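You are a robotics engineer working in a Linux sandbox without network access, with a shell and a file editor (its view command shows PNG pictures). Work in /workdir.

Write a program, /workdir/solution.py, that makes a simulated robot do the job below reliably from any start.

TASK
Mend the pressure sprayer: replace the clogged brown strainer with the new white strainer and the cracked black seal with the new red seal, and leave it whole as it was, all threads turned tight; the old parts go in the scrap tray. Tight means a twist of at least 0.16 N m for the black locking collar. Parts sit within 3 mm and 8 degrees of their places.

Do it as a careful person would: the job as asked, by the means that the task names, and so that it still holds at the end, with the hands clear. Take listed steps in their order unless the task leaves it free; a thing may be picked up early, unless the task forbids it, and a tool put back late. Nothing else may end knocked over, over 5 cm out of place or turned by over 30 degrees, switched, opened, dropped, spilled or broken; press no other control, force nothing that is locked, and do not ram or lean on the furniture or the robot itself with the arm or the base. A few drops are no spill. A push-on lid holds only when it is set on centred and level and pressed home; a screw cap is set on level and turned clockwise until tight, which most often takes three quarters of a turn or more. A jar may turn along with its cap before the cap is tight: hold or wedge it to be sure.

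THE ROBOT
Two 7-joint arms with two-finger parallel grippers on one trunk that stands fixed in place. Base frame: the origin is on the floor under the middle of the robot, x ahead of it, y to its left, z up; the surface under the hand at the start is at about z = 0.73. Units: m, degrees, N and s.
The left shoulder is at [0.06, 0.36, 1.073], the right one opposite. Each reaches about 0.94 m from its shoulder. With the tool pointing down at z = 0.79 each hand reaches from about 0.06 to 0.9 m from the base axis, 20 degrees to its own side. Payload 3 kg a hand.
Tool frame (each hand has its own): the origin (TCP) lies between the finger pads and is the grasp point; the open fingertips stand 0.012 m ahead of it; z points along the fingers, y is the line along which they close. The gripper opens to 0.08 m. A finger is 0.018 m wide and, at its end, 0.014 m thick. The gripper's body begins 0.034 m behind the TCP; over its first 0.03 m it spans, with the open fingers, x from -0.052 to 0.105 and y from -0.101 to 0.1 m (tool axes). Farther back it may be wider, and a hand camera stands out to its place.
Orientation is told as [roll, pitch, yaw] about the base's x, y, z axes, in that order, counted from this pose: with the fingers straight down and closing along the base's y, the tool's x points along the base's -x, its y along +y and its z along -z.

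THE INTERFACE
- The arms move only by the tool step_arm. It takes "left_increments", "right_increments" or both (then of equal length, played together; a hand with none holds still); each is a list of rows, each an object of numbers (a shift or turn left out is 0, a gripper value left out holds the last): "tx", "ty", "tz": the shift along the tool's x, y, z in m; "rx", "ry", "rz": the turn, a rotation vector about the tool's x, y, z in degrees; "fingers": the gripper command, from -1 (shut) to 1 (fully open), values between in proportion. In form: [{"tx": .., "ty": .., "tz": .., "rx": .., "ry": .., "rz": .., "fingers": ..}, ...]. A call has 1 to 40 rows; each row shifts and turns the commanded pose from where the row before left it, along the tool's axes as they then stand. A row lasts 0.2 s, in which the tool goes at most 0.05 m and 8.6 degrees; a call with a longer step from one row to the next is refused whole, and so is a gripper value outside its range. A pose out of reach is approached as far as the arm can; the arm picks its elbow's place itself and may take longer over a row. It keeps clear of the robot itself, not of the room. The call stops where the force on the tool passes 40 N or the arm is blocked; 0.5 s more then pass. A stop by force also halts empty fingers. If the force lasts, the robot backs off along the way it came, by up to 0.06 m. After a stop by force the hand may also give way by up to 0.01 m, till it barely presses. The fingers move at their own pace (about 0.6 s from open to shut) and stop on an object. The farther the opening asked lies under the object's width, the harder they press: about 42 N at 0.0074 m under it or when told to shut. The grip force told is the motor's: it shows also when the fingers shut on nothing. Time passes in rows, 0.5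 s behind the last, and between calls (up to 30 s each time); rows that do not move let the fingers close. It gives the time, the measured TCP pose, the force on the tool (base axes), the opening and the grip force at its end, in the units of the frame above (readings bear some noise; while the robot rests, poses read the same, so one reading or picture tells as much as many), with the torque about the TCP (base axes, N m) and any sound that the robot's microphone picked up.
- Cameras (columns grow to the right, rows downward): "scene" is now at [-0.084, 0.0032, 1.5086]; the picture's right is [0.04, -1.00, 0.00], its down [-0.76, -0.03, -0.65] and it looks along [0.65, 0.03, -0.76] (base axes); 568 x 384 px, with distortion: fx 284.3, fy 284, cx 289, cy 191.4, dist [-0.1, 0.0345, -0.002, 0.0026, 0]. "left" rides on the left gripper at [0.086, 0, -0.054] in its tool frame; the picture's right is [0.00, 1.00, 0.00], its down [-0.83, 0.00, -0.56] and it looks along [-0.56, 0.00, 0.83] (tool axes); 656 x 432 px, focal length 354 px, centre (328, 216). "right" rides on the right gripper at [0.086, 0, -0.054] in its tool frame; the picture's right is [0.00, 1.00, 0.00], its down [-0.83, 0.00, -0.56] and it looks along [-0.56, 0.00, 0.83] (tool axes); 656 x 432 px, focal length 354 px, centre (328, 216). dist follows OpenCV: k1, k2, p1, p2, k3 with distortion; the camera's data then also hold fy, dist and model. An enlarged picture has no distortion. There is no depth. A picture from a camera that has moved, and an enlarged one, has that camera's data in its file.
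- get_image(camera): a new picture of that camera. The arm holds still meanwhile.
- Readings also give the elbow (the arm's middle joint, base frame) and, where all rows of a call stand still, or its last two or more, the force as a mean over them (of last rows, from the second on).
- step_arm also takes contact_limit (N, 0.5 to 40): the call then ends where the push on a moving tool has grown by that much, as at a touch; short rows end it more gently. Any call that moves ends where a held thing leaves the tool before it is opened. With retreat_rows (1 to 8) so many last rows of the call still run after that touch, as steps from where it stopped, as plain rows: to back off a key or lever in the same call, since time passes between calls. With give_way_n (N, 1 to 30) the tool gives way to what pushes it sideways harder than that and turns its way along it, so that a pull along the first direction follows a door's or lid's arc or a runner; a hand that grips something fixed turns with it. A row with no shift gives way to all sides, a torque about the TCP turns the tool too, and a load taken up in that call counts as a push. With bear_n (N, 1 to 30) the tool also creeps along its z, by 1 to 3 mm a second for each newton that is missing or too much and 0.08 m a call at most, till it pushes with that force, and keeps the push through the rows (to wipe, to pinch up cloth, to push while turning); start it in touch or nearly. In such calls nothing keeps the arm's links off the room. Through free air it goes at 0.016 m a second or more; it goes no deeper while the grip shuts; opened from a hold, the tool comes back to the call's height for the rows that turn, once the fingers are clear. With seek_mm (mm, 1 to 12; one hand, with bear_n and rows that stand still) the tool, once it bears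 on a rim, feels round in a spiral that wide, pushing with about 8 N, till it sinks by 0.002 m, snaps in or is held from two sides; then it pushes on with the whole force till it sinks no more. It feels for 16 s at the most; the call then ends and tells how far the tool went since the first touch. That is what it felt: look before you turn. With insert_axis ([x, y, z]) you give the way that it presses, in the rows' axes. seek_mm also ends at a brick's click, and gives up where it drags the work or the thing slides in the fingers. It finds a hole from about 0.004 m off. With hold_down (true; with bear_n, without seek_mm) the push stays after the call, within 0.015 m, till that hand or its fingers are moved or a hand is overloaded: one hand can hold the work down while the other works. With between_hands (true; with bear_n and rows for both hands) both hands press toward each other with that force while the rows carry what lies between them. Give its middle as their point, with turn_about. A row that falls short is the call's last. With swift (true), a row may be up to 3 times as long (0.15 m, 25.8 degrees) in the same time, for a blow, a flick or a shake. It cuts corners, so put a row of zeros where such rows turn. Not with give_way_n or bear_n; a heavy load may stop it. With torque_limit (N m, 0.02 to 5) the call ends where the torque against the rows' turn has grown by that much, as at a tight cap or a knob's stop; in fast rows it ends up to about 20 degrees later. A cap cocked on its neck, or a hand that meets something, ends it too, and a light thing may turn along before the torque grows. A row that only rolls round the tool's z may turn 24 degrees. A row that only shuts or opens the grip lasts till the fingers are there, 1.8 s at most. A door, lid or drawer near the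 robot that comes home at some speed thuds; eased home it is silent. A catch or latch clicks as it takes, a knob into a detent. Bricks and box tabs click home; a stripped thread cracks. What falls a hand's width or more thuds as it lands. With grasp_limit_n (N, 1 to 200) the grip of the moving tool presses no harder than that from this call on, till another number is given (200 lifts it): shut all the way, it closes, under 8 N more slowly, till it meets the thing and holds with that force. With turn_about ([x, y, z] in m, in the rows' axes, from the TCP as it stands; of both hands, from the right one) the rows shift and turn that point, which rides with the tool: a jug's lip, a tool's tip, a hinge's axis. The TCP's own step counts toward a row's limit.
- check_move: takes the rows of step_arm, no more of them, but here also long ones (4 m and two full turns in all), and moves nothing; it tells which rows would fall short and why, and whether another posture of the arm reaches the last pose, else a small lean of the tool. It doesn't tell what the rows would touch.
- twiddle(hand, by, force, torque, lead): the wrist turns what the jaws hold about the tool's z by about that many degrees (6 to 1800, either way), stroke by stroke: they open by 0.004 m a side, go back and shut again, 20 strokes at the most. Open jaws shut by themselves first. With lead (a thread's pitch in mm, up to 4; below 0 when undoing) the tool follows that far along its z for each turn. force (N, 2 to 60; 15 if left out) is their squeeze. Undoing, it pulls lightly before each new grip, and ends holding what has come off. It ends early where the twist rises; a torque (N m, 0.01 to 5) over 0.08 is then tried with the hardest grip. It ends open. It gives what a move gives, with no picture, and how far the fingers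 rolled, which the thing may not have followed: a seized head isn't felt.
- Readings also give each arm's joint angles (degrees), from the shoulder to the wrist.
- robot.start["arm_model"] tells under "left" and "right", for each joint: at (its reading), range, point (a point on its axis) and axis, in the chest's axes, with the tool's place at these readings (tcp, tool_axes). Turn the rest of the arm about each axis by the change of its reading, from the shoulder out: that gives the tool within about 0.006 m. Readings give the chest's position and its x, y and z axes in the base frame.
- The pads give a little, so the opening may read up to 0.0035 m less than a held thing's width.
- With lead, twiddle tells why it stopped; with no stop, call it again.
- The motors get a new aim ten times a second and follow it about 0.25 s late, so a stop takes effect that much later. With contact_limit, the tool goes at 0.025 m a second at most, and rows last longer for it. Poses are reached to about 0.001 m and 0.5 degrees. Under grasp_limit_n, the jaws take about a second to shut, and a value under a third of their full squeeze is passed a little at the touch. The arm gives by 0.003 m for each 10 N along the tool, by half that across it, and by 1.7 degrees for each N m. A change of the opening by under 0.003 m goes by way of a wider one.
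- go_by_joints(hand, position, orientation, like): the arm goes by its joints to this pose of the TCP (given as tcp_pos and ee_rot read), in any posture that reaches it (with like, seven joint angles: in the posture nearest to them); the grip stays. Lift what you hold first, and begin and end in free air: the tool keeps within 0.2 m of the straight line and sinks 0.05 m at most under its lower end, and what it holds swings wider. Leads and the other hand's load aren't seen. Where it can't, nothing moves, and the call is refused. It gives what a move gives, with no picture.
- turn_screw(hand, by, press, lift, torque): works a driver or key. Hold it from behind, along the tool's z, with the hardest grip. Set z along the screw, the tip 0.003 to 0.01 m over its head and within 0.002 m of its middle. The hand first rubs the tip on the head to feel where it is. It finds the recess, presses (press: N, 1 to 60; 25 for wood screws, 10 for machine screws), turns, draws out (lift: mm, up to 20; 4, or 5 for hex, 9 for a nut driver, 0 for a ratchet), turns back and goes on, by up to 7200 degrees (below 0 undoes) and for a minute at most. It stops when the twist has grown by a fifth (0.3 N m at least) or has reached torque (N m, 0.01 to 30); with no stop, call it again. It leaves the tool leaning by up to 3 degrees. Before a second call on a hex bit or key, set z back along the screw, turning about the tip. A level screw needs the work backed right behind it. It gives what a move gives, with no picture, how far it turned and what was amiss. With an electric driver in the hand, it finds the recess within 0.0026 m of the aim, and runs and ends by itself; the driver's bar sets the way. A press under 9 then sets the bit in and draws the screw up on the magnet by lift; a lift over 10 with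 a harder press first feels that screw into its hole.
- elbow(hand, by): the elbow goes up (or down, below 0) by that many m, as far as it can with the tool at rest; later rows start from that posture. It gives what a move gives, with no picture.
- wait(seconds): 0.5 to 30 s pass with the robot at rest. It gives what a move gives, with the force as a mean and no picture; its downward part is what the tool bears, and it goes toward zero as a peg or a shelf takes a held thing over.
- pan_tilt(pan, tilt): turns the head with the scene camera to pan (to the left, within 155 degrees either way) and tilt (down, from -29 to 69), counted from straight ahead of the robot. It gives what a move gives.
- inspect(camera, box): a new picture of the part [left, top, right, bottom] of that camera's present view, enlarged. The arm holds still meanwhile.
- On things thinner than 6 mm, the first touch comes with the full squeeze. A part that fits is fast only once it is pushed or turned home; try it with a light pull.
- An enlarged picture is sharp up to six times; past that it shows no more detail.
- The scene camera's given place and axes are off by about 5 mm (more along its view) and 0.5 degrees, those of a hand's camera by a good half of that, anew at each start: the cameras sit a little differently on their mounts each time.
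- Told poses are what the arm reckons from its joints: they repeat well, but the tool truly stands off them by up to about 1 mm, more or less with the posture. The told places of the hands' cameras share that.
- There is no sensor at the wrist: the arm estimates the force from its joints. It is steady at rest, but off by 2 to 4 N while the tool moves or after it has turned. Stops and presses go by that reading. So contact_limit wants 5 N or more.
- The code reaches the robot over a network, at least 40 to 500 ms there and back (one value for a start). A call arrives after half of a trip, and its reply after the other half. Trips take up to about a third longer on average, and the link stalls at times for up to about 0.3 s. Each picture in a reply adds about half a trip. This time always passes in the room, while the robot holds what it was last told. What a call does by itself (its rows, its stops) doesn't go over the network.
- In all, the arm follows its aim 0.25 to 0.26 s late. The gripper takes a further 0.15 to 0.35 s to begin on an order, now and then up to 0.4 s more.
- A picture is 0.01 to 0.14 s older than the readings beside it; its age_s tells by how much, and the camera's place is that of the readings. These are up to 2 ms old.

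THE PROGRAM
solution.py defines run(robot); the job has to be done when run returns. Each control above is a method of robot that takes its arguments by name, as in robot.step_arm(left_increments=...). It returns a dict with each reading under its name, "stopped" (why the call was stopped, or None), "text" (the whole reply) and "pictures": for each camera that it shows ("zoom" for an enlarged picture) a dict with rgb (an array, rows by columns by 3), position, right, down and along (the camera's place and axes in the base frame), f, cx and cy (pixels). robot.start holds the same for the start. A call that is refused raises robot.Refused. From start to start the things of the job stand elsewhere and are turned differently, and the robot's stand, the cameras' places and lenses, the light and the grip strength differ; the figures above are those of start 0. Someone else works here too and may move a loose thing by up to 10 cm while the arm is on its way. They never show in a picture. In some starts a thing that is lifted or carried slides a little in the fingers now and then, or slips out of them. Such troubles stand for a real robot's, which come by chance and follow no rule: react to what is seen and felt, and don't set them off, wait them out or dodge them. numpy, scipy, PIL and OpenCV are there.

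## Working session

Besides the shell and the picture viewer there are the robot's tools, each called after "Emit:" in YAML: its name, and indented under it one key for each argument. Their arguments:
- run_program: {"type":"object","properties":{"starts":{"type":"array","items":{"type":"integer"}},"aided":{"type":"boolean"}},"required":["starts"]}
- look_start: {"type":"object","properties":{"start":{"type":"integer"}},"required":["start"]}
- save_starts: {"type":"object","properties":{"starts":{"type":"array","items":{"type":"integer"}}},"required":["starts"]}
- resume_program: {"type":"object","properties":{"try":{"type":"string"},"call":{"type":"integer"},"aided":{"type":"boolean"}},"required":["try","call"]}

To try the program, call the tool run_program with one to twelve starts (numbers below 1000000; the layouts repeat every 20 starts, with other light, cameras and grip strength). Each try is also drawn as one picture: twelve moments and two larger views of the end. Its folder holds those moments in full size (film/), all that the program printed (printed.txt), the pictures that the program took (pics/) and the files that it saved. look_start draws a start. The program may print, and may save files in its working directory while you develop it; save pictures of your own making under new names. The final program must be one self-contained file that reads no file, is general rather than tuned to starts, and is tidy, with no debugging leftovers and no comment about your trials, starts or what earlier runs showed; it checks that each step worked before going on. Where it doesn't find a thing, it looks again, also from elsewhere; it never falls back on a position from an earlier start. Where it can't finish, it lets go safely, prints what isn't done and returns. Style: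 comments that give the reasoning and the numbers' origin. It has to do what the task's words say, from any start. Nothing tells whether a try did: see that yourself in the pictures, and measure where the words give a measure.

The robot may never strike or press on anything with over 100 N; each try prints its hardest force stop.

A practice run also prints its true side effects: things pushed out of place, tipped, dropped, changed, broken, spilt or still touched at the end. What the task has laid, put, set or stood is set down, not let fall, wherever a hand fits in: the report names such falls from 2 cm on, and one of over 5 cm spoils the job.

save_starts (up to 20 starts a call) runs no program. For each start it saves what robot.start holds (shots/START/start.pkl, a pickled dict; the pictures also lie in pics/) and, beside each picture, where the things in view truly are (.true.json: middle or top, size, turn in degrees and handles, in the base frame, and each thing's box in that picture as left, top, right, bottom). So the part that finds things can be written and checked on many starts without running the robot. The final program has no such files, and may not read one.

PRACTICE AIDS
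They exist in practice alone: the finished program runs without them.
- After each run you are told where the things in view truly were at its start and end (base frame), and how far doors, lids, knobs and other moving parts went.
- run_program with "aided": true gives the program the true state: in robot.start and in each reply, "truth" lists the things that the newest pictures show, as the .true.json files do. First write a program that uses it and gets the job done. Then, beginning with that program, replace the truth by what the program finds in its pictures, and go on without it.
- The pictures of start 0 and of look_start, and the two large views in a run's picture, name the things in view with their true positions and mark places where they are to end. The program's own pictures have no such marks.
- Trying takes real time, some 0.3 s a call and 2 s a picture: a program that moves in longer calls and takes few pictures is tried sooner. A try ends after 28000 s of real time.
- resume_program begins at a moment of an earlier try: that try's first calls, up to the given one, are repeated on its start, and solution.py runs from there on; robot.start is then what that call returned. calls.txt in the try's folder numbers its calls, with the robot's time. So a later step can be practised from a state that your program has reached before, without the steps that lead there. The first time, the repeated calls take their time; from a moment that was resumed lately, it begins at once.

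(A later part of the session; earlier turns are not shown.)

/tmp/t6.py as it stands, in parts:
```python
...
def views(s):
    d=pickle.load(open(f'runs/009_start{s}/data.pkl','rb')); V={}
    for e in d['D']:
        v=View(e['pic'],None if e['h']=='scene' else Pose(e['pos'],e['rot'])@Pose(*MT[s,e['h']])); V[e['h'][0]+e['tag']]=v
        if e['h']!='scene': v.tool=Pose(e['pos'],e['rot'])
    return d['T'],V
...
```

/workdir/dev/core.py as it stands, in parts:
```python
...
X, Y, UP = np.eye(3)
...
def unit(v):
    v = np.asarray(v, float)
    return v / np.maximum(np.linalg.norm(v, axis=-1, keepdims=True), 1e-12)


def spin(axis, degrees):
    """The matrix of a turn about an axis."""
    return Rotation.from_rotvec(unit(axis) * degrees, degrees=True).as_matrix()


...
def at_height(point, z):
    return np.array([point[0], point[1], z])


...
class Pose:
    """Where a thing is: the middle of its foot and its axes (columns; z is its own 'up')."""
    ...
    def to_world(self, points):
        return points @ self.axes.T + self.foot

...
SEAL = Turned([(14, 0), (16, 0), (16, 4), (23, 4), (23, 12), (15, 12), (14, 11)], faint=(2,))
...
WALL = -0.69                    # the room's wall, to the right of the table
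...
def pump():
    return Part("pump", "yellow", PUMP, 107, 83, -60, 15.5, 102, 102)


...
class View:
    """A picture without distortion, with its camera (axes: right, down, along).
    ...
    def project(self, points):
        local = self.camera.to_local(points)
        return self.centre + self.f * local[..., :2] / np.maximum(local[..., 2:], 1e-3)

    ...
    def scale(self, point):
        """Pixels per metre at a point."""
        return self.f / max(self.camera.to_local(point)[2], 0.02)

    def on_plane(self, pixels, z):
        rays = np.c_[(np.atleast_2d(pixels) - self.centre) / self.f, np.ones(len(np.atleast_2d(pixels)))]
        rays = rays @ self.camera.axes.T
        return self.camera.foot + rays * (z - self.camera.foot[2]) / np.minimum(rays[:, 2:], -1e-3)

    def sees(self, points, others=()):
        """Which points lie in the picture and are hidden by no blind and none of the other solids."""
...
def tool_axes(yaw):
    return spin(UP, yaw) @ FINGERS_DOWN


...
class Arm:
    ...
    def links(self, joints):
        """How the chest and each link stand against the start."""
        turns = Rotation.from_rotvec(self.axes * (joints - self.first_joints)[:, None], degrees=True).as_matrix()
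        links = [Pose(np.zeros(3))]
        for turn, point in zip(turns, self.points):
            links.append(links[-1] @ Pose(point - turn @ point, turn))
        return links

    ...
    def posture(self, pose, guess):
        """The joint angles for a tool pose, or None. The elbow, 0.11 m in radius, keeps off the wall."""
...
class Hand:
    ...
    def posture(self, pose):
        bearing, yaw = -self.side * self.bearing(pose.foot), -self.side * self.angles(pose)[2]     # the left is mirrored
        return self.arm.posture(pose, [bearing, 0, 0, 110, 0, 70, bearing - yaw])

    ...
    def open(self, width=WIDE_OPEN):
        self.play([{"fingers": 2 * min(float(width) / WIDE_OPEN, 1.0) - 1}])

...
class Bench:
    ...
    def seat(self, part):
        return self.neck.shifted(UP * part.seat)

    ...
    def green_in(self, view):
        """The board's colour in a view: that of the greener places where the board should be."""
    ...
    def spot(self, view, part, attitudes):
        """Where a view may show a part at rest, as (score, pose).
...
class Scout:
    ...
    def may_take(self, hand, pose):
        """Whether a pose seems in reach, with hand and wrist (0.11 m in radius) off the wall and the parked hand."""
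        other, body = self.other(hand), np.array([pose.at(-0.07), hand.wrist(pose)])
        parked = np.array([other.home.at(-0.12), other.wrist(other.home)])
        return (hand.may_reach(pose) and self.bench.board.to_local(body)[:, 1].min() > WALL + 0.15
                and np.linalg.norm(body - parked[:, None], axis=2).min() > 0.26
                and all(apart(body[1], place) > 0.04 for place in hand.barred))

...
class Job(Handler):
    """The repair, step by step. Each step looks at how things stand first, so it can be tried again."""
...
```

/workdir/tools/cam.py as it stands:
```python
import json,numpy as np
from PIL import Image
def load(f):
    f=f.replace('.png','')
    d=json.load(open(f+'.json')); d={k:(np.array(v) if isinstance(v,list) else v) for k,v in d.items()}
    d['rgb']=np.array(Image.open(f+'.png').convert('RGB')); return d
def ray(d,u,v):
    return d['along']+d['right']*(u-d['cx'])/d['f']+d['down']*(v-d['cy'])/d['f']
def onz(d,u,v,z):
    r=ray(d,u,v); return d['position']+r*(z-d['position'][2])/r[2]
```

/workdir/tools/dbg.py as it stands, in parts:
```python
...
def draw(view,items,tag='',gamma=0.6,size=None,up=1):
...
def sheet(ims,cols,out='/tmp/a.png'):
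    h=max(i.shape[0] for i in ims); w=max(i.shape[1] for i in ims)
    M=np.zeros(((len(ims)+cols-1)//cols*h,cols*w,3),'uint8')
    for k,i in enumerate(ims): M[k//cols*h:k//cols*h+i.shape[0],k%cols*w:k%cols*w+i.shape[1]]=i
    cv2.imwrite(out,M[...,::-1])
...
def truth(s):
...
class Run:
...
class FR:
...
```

View /tmp/a.png

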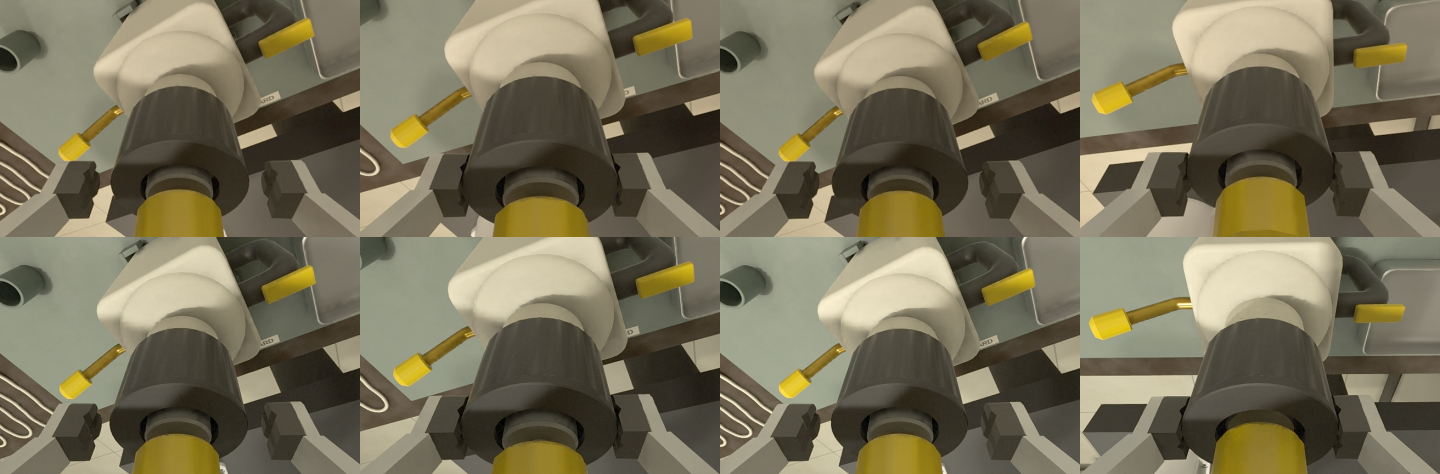

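```bash
cd /workdir && cat > solution.py <<'EOF'
import numpy as np
def run(robot):
    def S(rows,tag,**o):
        r=robot.step_arm(left_increments=rows,**o)
        print(tag,'yaw %.0f z %.1f M %.2f Fz %.1f w %.1f'%(r['left_ee_rot'][2],r['left_tcp_pos'][2]*1e3,r['left_wrist_torque'][2],r['left_ft_force'][2],r['left_gripper_width']*1e3),(r['stopped'] or '')[:50])
    def T():
        r=robot.get_image(camera='left'); print('   ',[(t['name'][-6:],t['centre'][2],t.get('turn')) for t in r['truth'] if any(k in t['name'] for k in ('collar','air pump','tank'))])
    T()
    S([{'fingers':.9}],'open'); S([{'rz':-15}]*4,'roll'); S([{'fingers':-1}],'shut',grasp_limit_n=35)
    S([{'rz':10,'tz':.004/36}]*6,'fwd',torque_limit=.6); T()
    for k in range(4): S([{'rz':-10,'tz':-.004/36}]*4,'back',torque_limit=.5); T()
    S([{'tz':-.003}]*3,'lift'); T()
EOF
```

```text
(no output)
```

Emit:
resume_program:
  try: "020_start30"
  call: 134
  aided: true

```text
start 30: the program ran to its end; ended at 196 s after 16 calls; force stops 0; side effects: sprayer collar is still touched; picture: runs/021_start30/film.png
truly, at the start (base frame, m): new white strainer middle [0.565, -0.008, 0.78], turned 178.0 degrees; new red seal middle [0.548, -0.157, 0.744], turned -39.0 degrees; yellow-handled air pump middle [0.455, 0.14, 0.917], turned -90.0 degrees; black locking collar middle [0.455, 0.14, 0.922], turned -90.0 degrees; scrap tray top [0.383, -0.065, 0.742], turned -90.0 degrees; blue spray button middle [0.57, 0.55, 0.837], slid to -0.0 (shut 0.0, open 0.005); blue spray head middle [0.57, 0.55, 0.805], turned 0.0 degrees; green spray button middle [0.68, 0.57, 0.839], slid to -0.0 (shut 0.0, open 0.005); white spray button middle [0.562, -0.255, 0.839], slid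 to -0.0 (shut 0.0, open 0.005); green spray head middle [0.68, 0.57, 0.807], turned -120.0 degrees; pressure sprayer tank middle [0.455, 0.147, 0.826], turned -90.0 degrees; pink spray button middle [0.632, -0.282, 0.837], slid to -0.0 (shut 0.0, open 0.005); white spray head middle [0.562, -0.255, 0.807], turned 70.0 degrees; purple spray button middle [0.689, -0.273, 0.837], slid to -0.0 (shut 0.0, open 0.005); blue-topped spray bottle middle [0.57, 0.55, 0.776], turned 0.0 degrees; pink spray head middle [0.632, -0.282, 0.805], turned -140.0 degrees
truly, at the end (base frame, m): new white strainer middle [0.565, -0.008, 0.78], turned 178.0 degrees; new red seal middle [0.548, -0.157, 0.744], turned -39.0 degrees; yellow-handled air pump middle [0.455, 0.14, 0.917], turned -91.0 degrees; black locking collar middle [0.455, 0.14, 0.932], turned -60.0 degrees; scrap tray top [0.383, -0.065, 0.742], turned -90.0 degrees; pressure sprayer tank middle [0.455, 0.147, 0.826], turned -89.0 degrees; sprayer repair board middle [0.445, 0.14, 0.756], turned -90.0 degrees; scrap tray middle [0.383, -0.065, 0.753], turned -90.0 degrees; pressure sprayer leaflet middle [0.781, 0.045, 0.863], turned -100.0 degrees; white spray button middle [0.562, -0.255, 0.839], slid to -0.0 (shut 0.0, open 0.005); orange hose coupling middle [0.498, 0.495, 0.737], turned -90.0 degrees; white spray head middle [0.562, -0.255, 0.807], turned 70.0 degrees; white suction hose middle [0.378, 0.515, 0.734]; blue spray head middle [0.57, 0.55, 0.805], turned 0.0 degrees
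truly, parts that move: blue spray button slides from 0 (shut) to 5 (open) mm: -0 at the start, -0 to -0 on the way, -0 at the end; green spray button slides from 0 (shut) to 5 (open) mm: -0 at the start, -0 to -0 on the way, -0 at the end; white spray button slides from 0 (shut) to 5 (open) mm: -0 at the start, -0 to -0 on the way, -0 at the end; pink spray button slides from 0 (shut) to 5 (open) mm: -0 at the start, -0 to -0 on the way, -0 at the end; purple spray button slides from 0 (shut) to 5 (open) mm: -0 at the start, -0 to -0 on the way, -0 at the end; flip lid of the solution bottle turns from 0 (shut) to 150 (open) degrees: -0 at the start, -0 to -0 on the way, -0 at the end; dip tube of the green head turns from -32 (shut) to 32 (open) degrees: -0.1 at the start, -0.1 to -0.1 on the way, -0.1 at the end; dip tube of the white head turns from -32 (shut) to 32 (open) degrees: -0.1 at the start, -0.1 to -0.1 on the way, -0.1 at the end
    [('r pump', 0.917, None), ('collar', 0.932, None), ('r tank', 0.826, None)]
open yaw 151 z 948.1 M 0.07 Fz 0.9 w 76.2 
roll yaw -149 z 948.2 M 0.04 Fz 0.7 w 76.2 
shut yaw -149 z 948.1 M 0.08 Fz 0.6 w 55.5 
fwd yaw 151 z 947.3 M -0.06 Fz -0.6 w 55.5 
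    [('r pump', 0.917, None), ('collar', 0.931, None), ('r tank', 0.826, None)]
back yaw -169 z 947.8 M 0.07 Fz 0.1 w 55.5 
    [('r pump', 0.917, None), ('collar', 0.932, None), ('r tank', 0.826, None)]
back yaw -129 z 948.1 M -0.12 Fz -0.1 w 55.5 
    [('r pump', 0.917, None), ('collar', 0.932, None), ('r tank', 0.826, None)]
back yaw -89 z 948.1 M 0.01 Fz 0.7 w 55.5 
    [('r pump', 0.917, None), ('collar', 0.932, None), ('r tank', 0.826, None)]
back yaw -49 z 948.4 M 0.09 Fz -0.7 w 55.5 
    [('r pump', 0.917, None), ('collar', 0.932, None), ('r tank', 0.826, None)]
lift yaw -49 z 957.7 M -0.01 Fz -0.7 w 55.5 
    [('r pump', 0.917, None), ('collar', 0.932, None), ('r tank', 0.826, None)]
```

```bash
cd /workdir && grep -m1 -A200 'DROP old seal' runs/020_start38/log.txt | grep -v -E 'leaflet_face|see_tray|find_tray' | head -42 | cut -c1-230
```

```text
#145 212s DROP old seal [-4.8 -13.8 228.6]
#147 216s !!! Mishap the old seal slipped out of the fingers
#147 216s scrap old seal
#182 264s    rec r35 see_on_tank old seal NO 0.30 sc 0.29 tint 0.25 [-0.3 1.1 -2.3] tilt 2.04 err [4.5 15.1 -12.5] ttilt 0
#186 269s find old seal
#199 306s    rec r37 shown old seal OK 0.66 sc 0.71 0.68 tint 0.92 [108.6 -393.3 -184.2] tilt 173.62 
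#202 310s    rec r40 shown old seal NO 0.34 sc 0.27 0.27 tint 0.68 [113.9 -395.2 -196.8] tilt 21.49 
#205 315s    rec r42 shown old seal NO 0.34 sc 0.25 0.26 tint 0.65 [99.7 -399.1 -199.0] tilt 25.44 
#208 319s    rec r43 shown old seal NO 0.36 sc 0.26 0.21 tint 0.99 [108.5 -401.7 -170.7] tilt 163.37 
#211 325s    rec r45 shown old seal NO 0.25 sc 0.26 0.24 tint 0.54 [107.1 -394.5 -188.1] tilt 170.69 
#230 373s    rec r48 shown old seal NO 0.35 sc 0.43 0.43 tint 0.93 [91.8 -132.6 -171.2] tilt 8.20 
#230 373s    rec r49 shown old seal NO 0.37 sc 0.47 0.43 tint 0.95 [96.7 -132.4 -170.5] tilt 3.66 
#230 373s    rec r52 shown old seal NO 0.34 sc 0.41 0.46 tint 0.96 [93.3 -132.1 -168.0] tilt 2.48 
#230 373s    rec r53 shown old seal NO 0.28 sc 0.41 0.37 tint 0.87 [92.7 -127.9 -173.0] tilt 24.44 
#234 382s    rec r56 shown old seal NO 0.29 sc 0.33 0.42 tint 0.28 [-144.4 -9.0 -155.6] tilt 81.67 err [-145.4 5.3 -170.9] ttilt 0
#234 382s    rec r57 shown old seal NO 0.69 sc 0.39 0.37 tint 0.76 [-28.0 -60.3 -151.9] tilt 89.71 err [-20.8 -40.8 -168.0] ttilt 0
#234 382s    rec r60 shown old seal NO 0.27 sc 0.34 0.36 tint 0.28 [-48.6 27.7 -151.4] tilt 93.50 err [-49.5 42.9 -167.9] ttilt 0
#234 382s    rec r61 shown old seal NO 0.65 sc 0.31 0.17 tint 0.70 [-214.2 7.0 -161.1] tilt 97.20 err [-203.3 21.0 -178.0] ttilt 0
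#238 391s    rec r63 shown old seal NO 0.64 sc 0.57 0.49 tint 0.36 [-95.4 -311.6 -153.2] tilt 90.37 
#238 391s    rec r65 shown old seal OK 0.64 sc 0.62 0.43 tint 1.00 [-136.6 -182.0 -148.1] tilt 95.33 
#241 396s    rec r68 shown old seal NO 0.56 sc 0.40 0.43 tint 1.00 [-124.8 -178.1 -161.6] tilt 63.17 
#244 402s    rec r69 shown old seal NO 0.43 sc 0.46 0.43 tint 0.64 [-141.6 -175.7 -163.1] tilt 73.58 
#247 409s    rec r72 shown old seal NO 0.82 sc 0.41 0.46 tint 1.00 [-123.2 -179.4 -164.5] tilt 71.30 
#250 414s    rec r73 shown old seal OK 0.65 sc 0.54 0.43 tint 0.91 [-141.3 -187.0 -156.9] tilt 72.68 
#250 414s    fit r75 look_for SEAL 0.35 [-140.8 -186.6 -158.4] tilt 72.27
#250 414s pick_up old seal
#250 414s find old seal
#253 419s    rec r76 shown old seal OK 0.65 sc 0.54 0.50 tint 1.00 [-136.9 -199.2 -154.8] tilt 88.63 
#256 423s    rec r78 shown old seal OK 0.50 sc 0.56 0.45 tint 0.90 [-140.6 -193.7 -157.9] tilt 62.71 
#256 423s    fit r80 look_for SEAL 0.52 [-141.5 -192.7 -154.9] tilt 64.74
#283 462s    choose r82 right cost 23.47 clear 7.47 [-3.1 3.6 40.3] [-134.0 -192.6 27.5] [23.0 80.0]
#286 471s take right old seal
#288 473s    rec r83 take old seal OK 0.69 sc 0.55 0.45 tint 0.48 [-153.6 -186.4 -140.9] tilt 67.47 
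#288 473s    take way [0.0 0.0 1.0]
#289 474s    choose r85 right cost 11.45 clear 5.98 [-1.3 57.5 1.3] [-141.1 -186.1 45.2] [23.0 64.0]
#293 482s take right old seal
#295 483s    rec r86 take old seal NO 0.33 sc 0.30 0.24 tint 0.25 [-148.7 -190.9 -131.0] tilt 70.24 
#295 483s !!! Mishap the old seal is no longer where it was
#296 484s scrap old seal
#333 535s    rec r91 is_scrapped old seal NO 0.15 sc 0.24 tint 0.17 [-146.0 -191.3 -137.9] tilt 77.37 
#333 535s find old seal
#337 542s    rec r93 shown old seal OK 0.46 sc 0.47 0.57 tint 0.91 [-127.0 -200.5 -137.3] tilt 92.93 
```

```bash
cd /workdir && grep -B2 'held up' runs/020_start37/log.txt | cut -c1-250; echo; grep -B1 'no longer' runs/020_start49/log.txt | cut -c1-200;  grep choose runs/020_start49/log.txt | sed -n 6,10p | cut -c1-200; grep DROP runs/020_start4[27]/log.txt
```

```text
#282 497s find_tray
#284 502s      > go_by_joints the right forearm leant on something, up to 24 N | stopped (right hand): the arm was blocked
#284 502s !!! Mishap the right arm was held up on its way
--
#284 502s find_tray
#285 504s      > go_by_joints the right forearm leant on something, up to 47 N | stopped (right hand): the arm was blocked (forearm on something outside)
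#285 504s !!! Mishap the right arm was held up on its way
--
#285 504s find_tray
#286 506s      > go_by_joints the right forearm leant on something, up to 23 N | stopped (right hand): the arm was blocked
#286 506s !!! Mishap the right arm was held up on its way

#388 635s    rec r115 take pump NO 0.84 sc 0.61 0.25 tint 0.00 [37.2 166.3 -162.6] tilt 82.99 err [-1.1 -1.3 -0.5] ttilt 83
#388 635s !!! Mishap the pump is no longer where it was
--
#436 714s    rec r128 take pump NO 0.87 sc 0.63 0.22 tint 0.00 [37.4 166.1 -162.5] tilt 82.82 err [-0.8 -1.6 -0.2] ttilt 83
#436 714s !!! Mishap the pump is no longer where it was
--
#484 792s    rec r143 take pump NO 0.90 sc 0.61 0.25 tint 0.00 [37.1 166.2 -162.9] tilt 82.92 err [-1.1 -1.4 -0.8] ttilt 83
#484 792s !!! Mishap the pump is no longer where it was
#326 531s    choose r101 left cost 13.72 clear 4.64 [-5.7 16.2 19.5] [13.8 158.3 17.8] [13.5 49.0]
#383 618s    choose r114 left cost 10.73 clear 2.01 [-2.5 6.9 19.9] [30.3 162.5 17.3] [13.5 45.0]
#431 697s    choose r127 left cost 10.73 clear 2.41 [-2.5 6.9 20.0] [29.8 162.9 17.9] [13.5 45.0]
#479 775s    choose r142 left cost 10.73 clear 2.49 [-2.5 6.9 20.0] [29.7 162.8 17.2] [13.5 45.0]
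#527 852s    choose r155 left cost 10.73 clear 2.22 [-2.5 6.9 -160.0] [30.0 163.2 17.6] [13.5 45.0]
runs/020_start42/log.txt:#114 166s DROP pump [74.9 174.6 190.9]
runs/020_start42/log.txt:#145 207s DROP old seal [-72.6 -214.5 157.1]
runs/020_start42/log.txt:#391 616s DROP new seal [72.7 -194.4 246.3]
runs/020_start47/log.txt:#94 164s DROP collar [-50.8 235.7 217.3]
runs/020_start47/log.txt:#186 311s DROP old strainer [-12.1 -18.5 201.3]
```

```bash
cd /workdir && grep -B16 -m1 'held up' runs/020_start37/log.txt | cut -c1-170; grep -B1 'held up' runs/020_start3[08]/log.txt | grep '>' | cut -c10-200; ./py - <<'EOF'
from dbg import *
np.set_printoptions(precision=0)
for st,lo,hi in ((37,274,290),):
    T=np.load(f'runs/020_start{st}/track.npy')
    for t in T:
        if lo<=t[0]<=hi: print(int(t[0]),t[15:21]*1000,t[21:])
EOF
```

```text
#262 451s    fit r59 leaflet_face LEAFLET 0.84 [220.2 -97.2 -183.7] tilt 0.00
#262 451s    choose r60 left NONE
#262 451s    choose r61 right cost 10.25 clear 4.04 [10.7 -17.5 33.7] [-45.6 -79.1 85.8] [23.0 64.0]
#266 467s take right old strainer
#268 469s    rec r62 take old strainer OK 0.87 sc 0.63 0.40 tint 0.87 [-43.2 -78.9 -175.5] tilt 0.43 err [-1.8 -1.9 1.2] ttilt 0
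#270 473s    feel 40.00 left 0.29 off [0.2 0.1 0.3] F [1.2 -0.6 0.3]
#271 476s    shut right True 44.80
#271 476s    take way [0.0 0.0 1.0]
#272 478s put_down right
#272 478s    choose r64 right cost 0.50 clear 8.96 [19.7 1.2 93.6] [-72.2 -159.5 90.6]
#275 485s    grip r65 old strainer 0.90 [24.1 0.1 83.3] was [24.6 -0.0 83.2] lean [-19.2 -0.1] err [0.9 -2.9 1.2] ttilt 1
#277 487s    fit r66 put_down TRAY 0.86 [-72.3 -205.5 -177.3] tilt 0.00
#280 493s      > step_arm stopped in row 3 (right hand): TOUCH
#280 493s    feel 32.00 left 2.66 off [-0.3 0.3 0.0] F [-1.0 0.0 1.2]
#282 497s find_tray
#284 502s      > go_by_joints the right forearm leant on something, up to 24 N | stopped (right hand): the arm was blocked
#284 502s !!! Mishap the right arm was held up on its way
start30/log.txt-#152 200s      > step_arm stopped in row 1 (left hand): the held thing left the tool
start30/log.txt-#309 516s      > go_by_joints the right forearm leant on something, up to 102 N | stopped (right hand): the arm was blocked
start30/log.txt-#393 675s      > step_arm right hand out of reach, approached as far as the arm can: row 8 (row 8: the arm would meet the other arm; short by 0.01 m and 3.0
start30/log.txt-#536 933s      > go_by_joints the right forearm leant on something, up to 48 N | stopped (right hand): the force on the tool passed its limit at 40 N (the readings are from af
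start30/log.txt-#760 1348s      > step_arm stopped in row 6 (right hand): the force on the tool passed its limit at 40 N (the readings are from after the stop); the commande
start38/log.txt-#347 558s      > go_by_joints the right forearm leant on something, up to 36 N | stopped (right hand): the arm was blocked
start38/log.txt-#443 741s      > go_by_joints the right forearm leant on something, up to 66 N | stopped (right hand): the arm was blocked
start38/log.txt-#542 929s      > go_by_joints the right forearm leant on something, up to 67 N | stopped (right hand): the arm was blocked
274 [ 333.  -20.  869.  111. -273. 1384.] [ 79.   4. -24. 153.  58.  16. -93.]
276 [ 333.  -20.  869.  111. -273. 1384.] [ 79.   4. -24. 153.  58.  16. -93.]
278 [ 332.  -20.  863.  112. -266. 1382.] [ 79.   5. -24. 152.  63.  16. -98.]
279 [ 332.  -20.  837.  113. -233. 1369.] [  83.   11.  -26.  149.   76.   17. -109.]
280 [ 332.  -20.  834.  113. -230. 1368.] [  82.   11.  -26.  149.   77.   17. -110.]
281 [ 332.  -20.  834.  113. -230. 1368.] [  82.   11.  -26.  149.   77.   17. -110.]
282 [ 332.  -20.  874.  109. -279. 1386.] [ 84.   2. -29. 153.  58.  16. -93.]
283 [ 332.  -20. 1037.   62. -426. 1393.] [ 67. -24. -19. 153.  10.  37. -52.]
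284 [ 370.  -96. 1069.   11. -439. 1386.] [ 48. -31. -12. 152.  11.  48. -58.]
285 [ 384. -147. 1090.  -21. -443. 1378.] [ 39. -35. -10. 152.   9.  54. -59.]
286 [ 384. -151. 1091.  -28. -434. 1379.] [ 35. -35.  -7. 152.  11.  55. -60.]
287 [ 330. -369. 1167. -148. -352. 1325.] [ -2. -54.   0. 149.   0.  85. -62.]
288 [ 330. -369. 1167. -148. -352. 1325.] [ -2. -54.   0. 149.   0.  85. -62.]
289 [ 330. -369. 1167. -148. -352. 1325.] [ -2. -54.   0. 149.   0.  85. -62.]
```

```bash
cd /workdir; cat > tools/wall.py <<'EOF'
from dbg import *
import re
for d in sorted(sum((glob.glob('/workdir/runs/%s_*'%a) for a in sys.argv[1:]),[])):
    st=int(d.split('start')[1]); T=np.load(d+'/track.npy'); J=Job(FR(st)); A=J.right.arm; wall=truth(st)['black locking collar']['centre'][1]+WALL
    kinds={int(l.split()[0]):l.split()[3] for l in open(d+'/calls.txt') if l[0].isdigit()}
    g=lambda q:A.links(q)[3].to_world(A.points[3])[1]-wall
    fl=[(min(g(q) for q in np.linspace(a[21:],b[21:],9)),int(b[0])) for a,b in zip(T,T[1:]) if np.abs(a[21:]-b[21:]).max()>1 and kinds.get(int(b[0]))=='go_by_joints']
    k=T[:,19].argmin()
    if min(fl)[0]<.16: print(d[-11:],'wall %.2f'%wall,'ends %.3f #%d'%(T[k,19]-wall,T[k,0]),'paths %.3f #%d'%min(fl),'q3 %.0f'%T[:,23].min())
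EOF
./py tools/wall.py 017 018 019 020
```

```text
017_start29 wall -0.55 ends 0.144 #247 paths 0.144 #247 q3 -8
017_start32 wall -0.60 ends 0.151 #204 paths 0.151 #204 q3 -9
017_start43 wall -0.55 ends 0.160 #205 paths 0.160 #204 q3 -6
018_start22 wall -0.55 ends 0.145 #249 paths 0.145 #249 q3 -17
018_start27 wall -0.55 ends 0.149 #282 paths 0.148 #283 q3 -6
018_start34 wall -0.60 ends 0.155 #249 paths 0.155 #249 q3 -2
018_start36 wall -0.55 ends 0.150 #255 paths 0.150 #255 q3 -4
019_start41 wall -0.60 ends 0.159 #345 paths 0.160 #345 q3 -31
019_start46 wall -0.55 ends 0.146 #236 paths 0.146 #236 q3 -2
019_start50 wall -0.55 ends 0.149 #325 paths 0.149 #363 q3 -6
019_start53 wall -0.55 ends 0.168 #349 paths 0.144 #352 q3 -3
020_start30 wall -0.55 ends 0.094 #536 paths 0.094 #536 q3 -8
020_start37 wall -0.55 ends 0.107 #285 paths 0.107 #285 q3 -29
020_start38 wall -0.55 ends 0.100 #347 paths 0.094 #272 q3 -10
020_start41 wall -0.60 ends 0.159 #253 paths 0.159 #253 q3 -2
020_start42 wall -0.55 ends 0.137 #216 paths 0.137 #216 q3 -9
020_start49 wall -0.55 ends 0.143 #247 paths 0.143 #247 q3 -7
020_start53 wall -0.55 ends 0.150 #378 paths 0.142 #381 q3 -10
```

```bash
cd /workdir && ./py - <<'EOF'
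from dbg import *
np.set_printoptions(precision=0)
for st,lo,hi in ((38,268,273),(38,344,348),(30,305,310),(30,532,537),(42,213,217)):
    T=np.load(f'runs/020_start{st}/track.npy'); last=0
    for t in T:
        if lo<=t[0]<=hi and np.abs(t[21:]-last).max()>1: print(st,int(t[0]),t[15:21]*1000,t[21:]); last=t[21:]
EOF
```

```text
38 269 [ 123.   85. 1120.   71. -256. 1382.] [ 81.   4.   4. 104.  -6. 106.  48.]
38 272 [ 127. -136. 1138. -243. -390. 1190.] [ 14. -81.  33. 154.  34. 103.  -1.]
38 344 [ 161. -180. 1133. -245. -438. 1158.] [ 22. -87.  32. 161.  20.  93. -55.]
38 347 [ 160. -170. 1149. -232. -450. 1188.] [ 25. -82.  30. 158.  18.  92. -60.]
38 348 [ 330. -371. 1164. -147. -350. 1325.] [ -3. -54.   0. 150.   0.  85. -63.]
30 306 [ 232. -242. 1130. -240. -402. 1194.] [ 13. -82.  20. 164.  12.  85. -68.]
30 309 [ 261. -183. 1183. -155. -436. 1307.] [ 25. -58.  16. 148.   3.  85. -85.]
30 310 [ 330. -370. 1163. -147. -352. 1326.] [ -2. -54.  -0. 150.   0.  85. -62.]
30 533 [ 190.   80. 1129.   68. -324. 1398.] [ 70.  -8.   3. 117.   1.  86.  77.]
30 536 [ 184.  -75. 1173.  -89. -456. 1348.] [ 39. -47.  13. 144.  24.  87.  50.]
30 537 [ 330. -370. 1164. -148. -351. 1324.] [ -2. -54.   0. 150.   0.  84. -62.]
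42 213 [ 584. -218. 1100.  200. -303. 1363.] [ 22.  13.   0.  96. -18.  95. -36.]
42 216 [ 393. -268. 1126.  -72. -413. 1367.] [ 23. -40.   2. 149. -21.  71. -23.]
```

```bash
cd /workdir && cat > /tmp/f.py <<'EOF'
from dbg import *
J=Job(FR(17)); B=J.bench; B.board=Pose([.405,.14,.738]); h=J.right; A=h.arm; A.wall=-.55
g=lambda q:A.links(q)[3].to_world(A.points[3])[1]-A.wall
rng=np.random.default_rng(0); S=[]
while len(S)<150:
    p=np.array([rng.uniform(.1,.7),rng.uniform(-.4,.2),rng.uniform(1.03,1.15)])
    pose=Pose(p,spin(spin(UP,rng.uniform(0,360))@X,rng.uniform(0,40))@tool_axes(rng.uniform(0,360)))
    if J.may_take(h,pose):
        q=h.posture(pose)
        if q is not None: S.append((pose,q))
pickle.dump([(p.foot,p.axes,q) for p,q in S],open('/tmp/S.pkl','wb'))
H=(h.home,h.posture(h.home))
gp=lambda a,b:min(g(q) for q in np.linspace(a,b,9))
for a in S:
    d=gp(a[1],H[1]); d2=min(gp(a[1],b[1]) for b in S[:12])
    if d<.132:
        o=[]
        for r in (.45,.55):
            m=(a[0].foot+H[0].foot)/2; v=Pose(at_height(h.shoulder+r*unit(at_height(m-h.shoulder,0)),1.163),H[0].axes); q=h.posture(v); o+=[gp(a[1],q),gp(q,H[1])]
        print(a[0].foot,a[1][:4].round(),'%.3f'%d,np.array(o)*10)
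EOF
./py /tmp/f.py
```

```text
[0.19 0.18 1.14] [ 81.  -6.   0. 120.] 0.132 [1.66 1.36 2.37 1.54]
[0.24 0.05 1.11] [ 68. -19.   0. 134.] 0.123 [1.65 1.47 1.65 1.62]
[0.14 0.06 1.13] [ 77. -16.   0. 125.] 0.121 [1.67 1.39 1.84 1.57]
[0.1  0.03 1.11] [ 94. -18.   0. 132.] 0.103 [1.65 1.38 1.68 1.56]
[0.19 0.05 1.11] [ 73. -19.   0. 132.] 0.119 [1.66 1.43 1.66 1.6 ]
[0.12 0.19 1.13] [ 77.  -9.  -0. 127.] 0.132 [1.65 1.31 2.21 1.5 ]
[0.17 0.09 1.07] [ 90.  -6.  -0. 128.] 0.126 [1.68 1.39 2.37 1.57]
[0.2  0.08 1.11] [ 62. -24.  10. 142.] 0.126 [1.49 1.42 1.49 1.59]
```

```bash
cd /workdir && grep -m1 -A16 'DROP new seal' runs/020_start42/log.txt | cut -c1-170; grep -m1 -A100 'DROP old seal' runs/020_start53/log.txt | grep -v -E 'leaflet_face|see_tray|find_tray|shown old seal NO' | head -24| cut -c1-170; ./py - <<'EOF'
from dbg import *
R=Run(20,42); 
k=[i for i,r in enumerate(R.R) if r.get('n',0)>391]; s=R.R[k[0]]['views'][0]['seq']
ims=[draw(View(load(p)),[],size=(360,237)) for p in R.pics[s+1:s+6]]
R=Run(20,53); ks=[i for i,r in enumerate(R.R) if r.get('who')=='recognise' and r['part']=='old seal' and r['views'][0]['cam'][0][2]<1]
ims+=[draw(R[k].views[0],[(SEAL,R[k].pose,R[k].others)],str(k),size=(360,237)) for k in ks[:3]]
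sheet(ims,4)
EOF
```

```text
#391 616s DROP new seal [72.7 -194.4 246.3]
#392 617s      > step_arm heard: thud
#393 619s !!! Mishap the new seal slipped out of the fingers
#393 619s install new seal
#399 627s    rec r108 see_on_tank new seal NO 0.44 sc 0.33 tint 0.00 [-7.3 3.3 5.1] tilt 1.47 err [-81.0 202.3 169.1] ttilt 48
#399 627s install new strainer
#402 630s    rec r109 see_on_tank new strainer OK 0.86 sc 0.51 tint 0.75 [-1.2 -0.0 -74.8] tilt 0.68 err [0.2 0.2 0.7] ttilt 0
#402 630s    fit r110 see_on_tank STRAINER 0.90 [-1.7 0.2 -74.5] tilt 0.67
#402 630s    fit r111 see_on_tank STRAINER 0.88 [-0.7 0.8 -74.9] tilt 0.00
#402 630s pick_up new seal
#402 630s find new seal
#416 650s    rec r113 shown new seal NO 0.35 sc 0.40 0.42 tint 0.80 [74.8 -204.8 -161.2] tilt 159.24 err [1.4 -3.9 -8.8] ttilt 48
#416 650s    rec r114 shown new seal NO 0.40 sc 0.49 0.49 tint 0.73 [74.8 -199.4 -162.2] tilt 151.15 err [1.1 -3.5 -9.5] ttilt 48
#416 650s    rec r116 shown new seal NO 0.44 sc 0.50 0.47 tint 0.74 [75.2 -205.4 -174.5] tilt 27.02 err [1.4 -3.9 -11.1] ttilt 48
#416 650s    rec r118 shown new seal NO 0.37 sc 0.36 0.32 tint 0.82 [74.9 -212.4 -156.5] tilt 66.15 err [2.1 -8.2 3.9] ttilt 48
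#431 674s !!! Mishap the new seal was not found
#431 674s install new seal
#156 226s DROP old seal [-22.4 -66.9 227.6]
#157 228s      > step_arm heard: thud
#158 231s !!! Mishap the old seal slipped out of the fingers
#158 231s scrap old seal
#193 285s    rec r43 see_on_tank old seal NO 0.64 sc 0.37 tint 0.01 [-1.0 1.6 -1.7] tilt 4.42 err [39.4 82.0 174.6] ttilt 0
#197 290s find old seal
#210 324s    rec r46 shown old seal OK 0.67 sc 0.63 0.65 tint 0.53 [108.5 -393.7 -182.8] tilt 171.80 
#244 408s    rec r63 shown old seal OK 0.72 sc 0.53 0.36 tint 0.98 [-135.7 -161.8 -152.0] tilt 88.93 err [-88.8 -81.1 18.4] ttilt 0
#253 422s    rec r69 shown old seal OK 0.76 sc 0.54 0.48 tint 0.77 [-138.7 -166.9 -162.2] tilt 71.14 err [-92.2 -86.2 10.0] ttilt 0
#253 422s    fit r71 look_for SEAL 0.48 [-138.3 -167.3 -163.5] tilt 71.09
#253 422s pick_up old seal
#253 422s find old seal
#256 427s    rec r73 shown old seal OK 0.59 sc 0.50 0.51 tint 0.81 [-120.0 -160.1 -159.7] tilt 91.13 err [-85.2 -79.4 10.5] ttilt 0
#297 533s    rec r83 shown old seal OK 0.72 sc 0.65 0.67 tint 0.57 [109.3 -393.5 -183.3] tilt 174.40 
#321 581s    rec r110 shown old seal OK 0.67 sc 0.51 0.34 tint 0.99 [-134.9 -215.8 -146.9] tilt 93.24 err [-88.0 -135.1 23.1] ttilt 0
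#348 636s    rec r147 shown old seal OK 0.59 sc 0.53 0.53 tint 1.00 [-92.1 -131.7 -151.2] tilt 80.00 err [-51.0 -45.2 20.1] ttilt 0
#371 682s    rec r176 shown old seal OK 0.64 sc 0.53 0.43 tint 0.60 [-133.4 -200.0 -149.0] tilt 93.47 
#380 698s    rec r182 shown old seal OK 0.76 sc 0.50 0.43 tint 0.85 [-138.2 -204.3 -162.6] tilt 73.95 err [-91.6 -123.7 9.3] ttilt 0
#380 698s    fit r184 look_for SEAL 0.38 [-138.5 -205.1 -161.3] tilt 73.56
#407 731s    choose r186 right cost 23.36 clear 12.52 [2.3 2.7 139.5] [-130.6 -205.2 19.9] [23.0 80.0]
#410 738s take right old seal
#412 739s    rec r188 take old seal NO 0.20 sc 0.11 0.14 tint 0.99 [-117.5 -208.2 -168.3] tilt 95.16 
#412 739s !!! Mishap the old seal is no longer where it was
#413 741s scrap old seal
```

View /tmp/a.png

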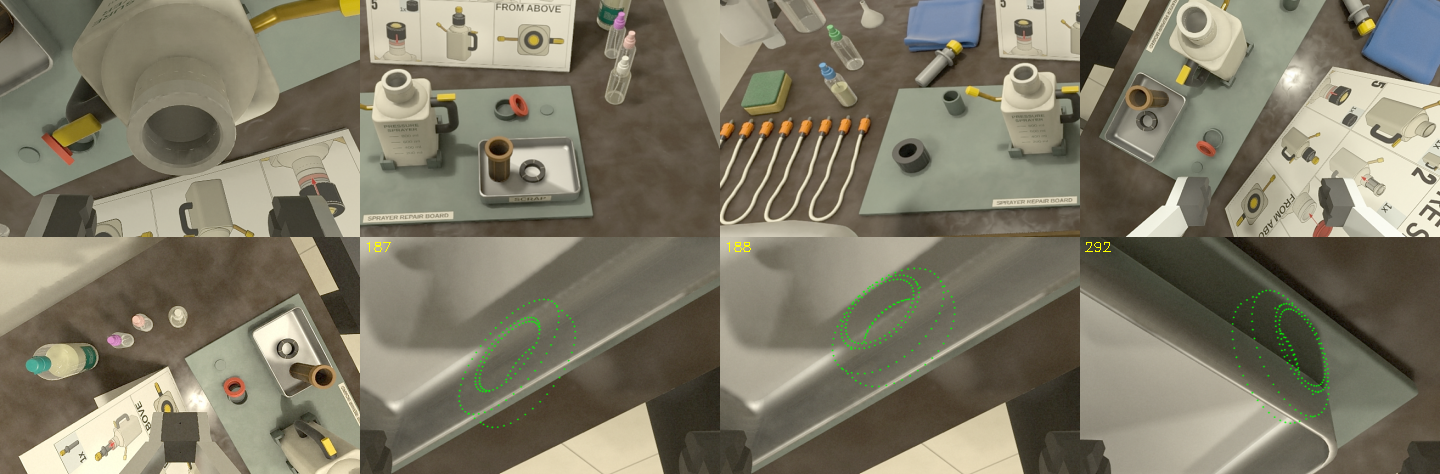

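```bash
cd /workdir && cat > tools/spots.py <<'EOF'
import os; os.environ['OMP_NUM_THREADS']=os.environ['OPENBLAS_NUM_THREADS']='1'
from dbg import *
from multiprocessing import Pool
cv2.setNumThreads(1)
CASES=[(20,53,197,250,'old_seal',[0.564,0.059,0.744]),(20,53,197,250,'collar',[0.585,0.204,0.899]),(20,38,186,240,'old_seal',[0.4,0.126,0.93]),(20,42,402,431,'new_seal',[0.529,-0.059,0.756]),(20,42,402,431,'pump',[0.655,0.371,0.751])]
def views(n,st,lo,hi,name):
    R=Run(n,st); J=Job(FR(st)); B=J.bench; m=R[[i for i,r in enumerate(R.R) if r['who']=='room'][0]]; B.board=m.board; B.tray=Pose(B.board.foot+[-.072,-.205,0],spin(UP,90))
    for p in (J.old_strainer,): p.pose=B.seat(p)
    if name!='pump': J.pump.pose=B.stand
    calls=[int(l.split()[0]) for l in open(R.d+'/calls.txt') if l[0].isdigit() and l.split()[3] in('inspect','get_image')]
    V=[]
    for c,f in zip(calls,R.pics):
        if lo<=c<=hi:
            v=View(load(f))
            if v.rgb.shape[0]/v.scale(v.on_plane(v.centre,.738)[0])>.38: v.green=B.green_in(v); V.append(v)
    return J,getattr(J,name),V
def w(c):
    J,p,V=views(*c[:5]); t=np.array(c[5]); out=[]; ims=[]
    for v in V:
        if not v.sees(t[None])[0]: continue
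        t0=time.time(); f=J.bench.spot(v,p,p.attitudes); e=[np.linalg.norm(q.to_world(p.shape.middle)-t) for s,q in f]
        k=next((i for i,x in enumerate(e) if x<.03),None)
        out.append(('-' if k is None else '#%d %.2f'%(k,f[k][0]))+'/%.2f %.0fs'%(max([s for (s,q),x in zip(f,e) if x>.03]+[0]),time.time()-t0))
        c0=np.int32(v.project(t)); im=np.pad(draw(v,[]),((60,60),(60,60),(0,0)))[c0[1]:c0[1]+120,c0[0]:c0[0]+120]; ims.append(cv2.resize(im,(160,160)))
    return c[1:5:3],out,np.hstack(ims)
if __name__=='__main__':
    with Pool(2) as pool: res=pool.map(w,CASES)
    for r in res: print(r[0],' | '.join(r[1]))
    sheet([r[2] for r in res],1)
EOF
./py tools/spots.py
```

```text
(53, 'old_seal') #4 0.37/0.39 4s | #0 0.44/0.38 3s | -/0.40 6s | #9 0.29/0.48 4s | #110 0.08/0.28 4s | -/0.43 5s | #0 0.43/0.42 5s | -/0.40 4s
(53, 'collar') -/0.43 3s | -/0.40 4s | -/0.41 4s | -/0.31 4s | -/0.41 3s
(38, 'old_seal') -/0.44 4s | -/0.35 3s | -/0.44 5s | -/0.46 5s
(42, 'new_seal') #0 0.42/0.00 0s | #0 0.46/0.00 0s | #0 0.59/0.00 0s | #0 0.42/0.00 1s | #0 0.22/0.00 1s
(42, 'pump') #0 0.49/0.18 1s | #0 0.45/0.13 1s | #0 0.39/0.19 1s | #0 0.53/0.23 1s
```

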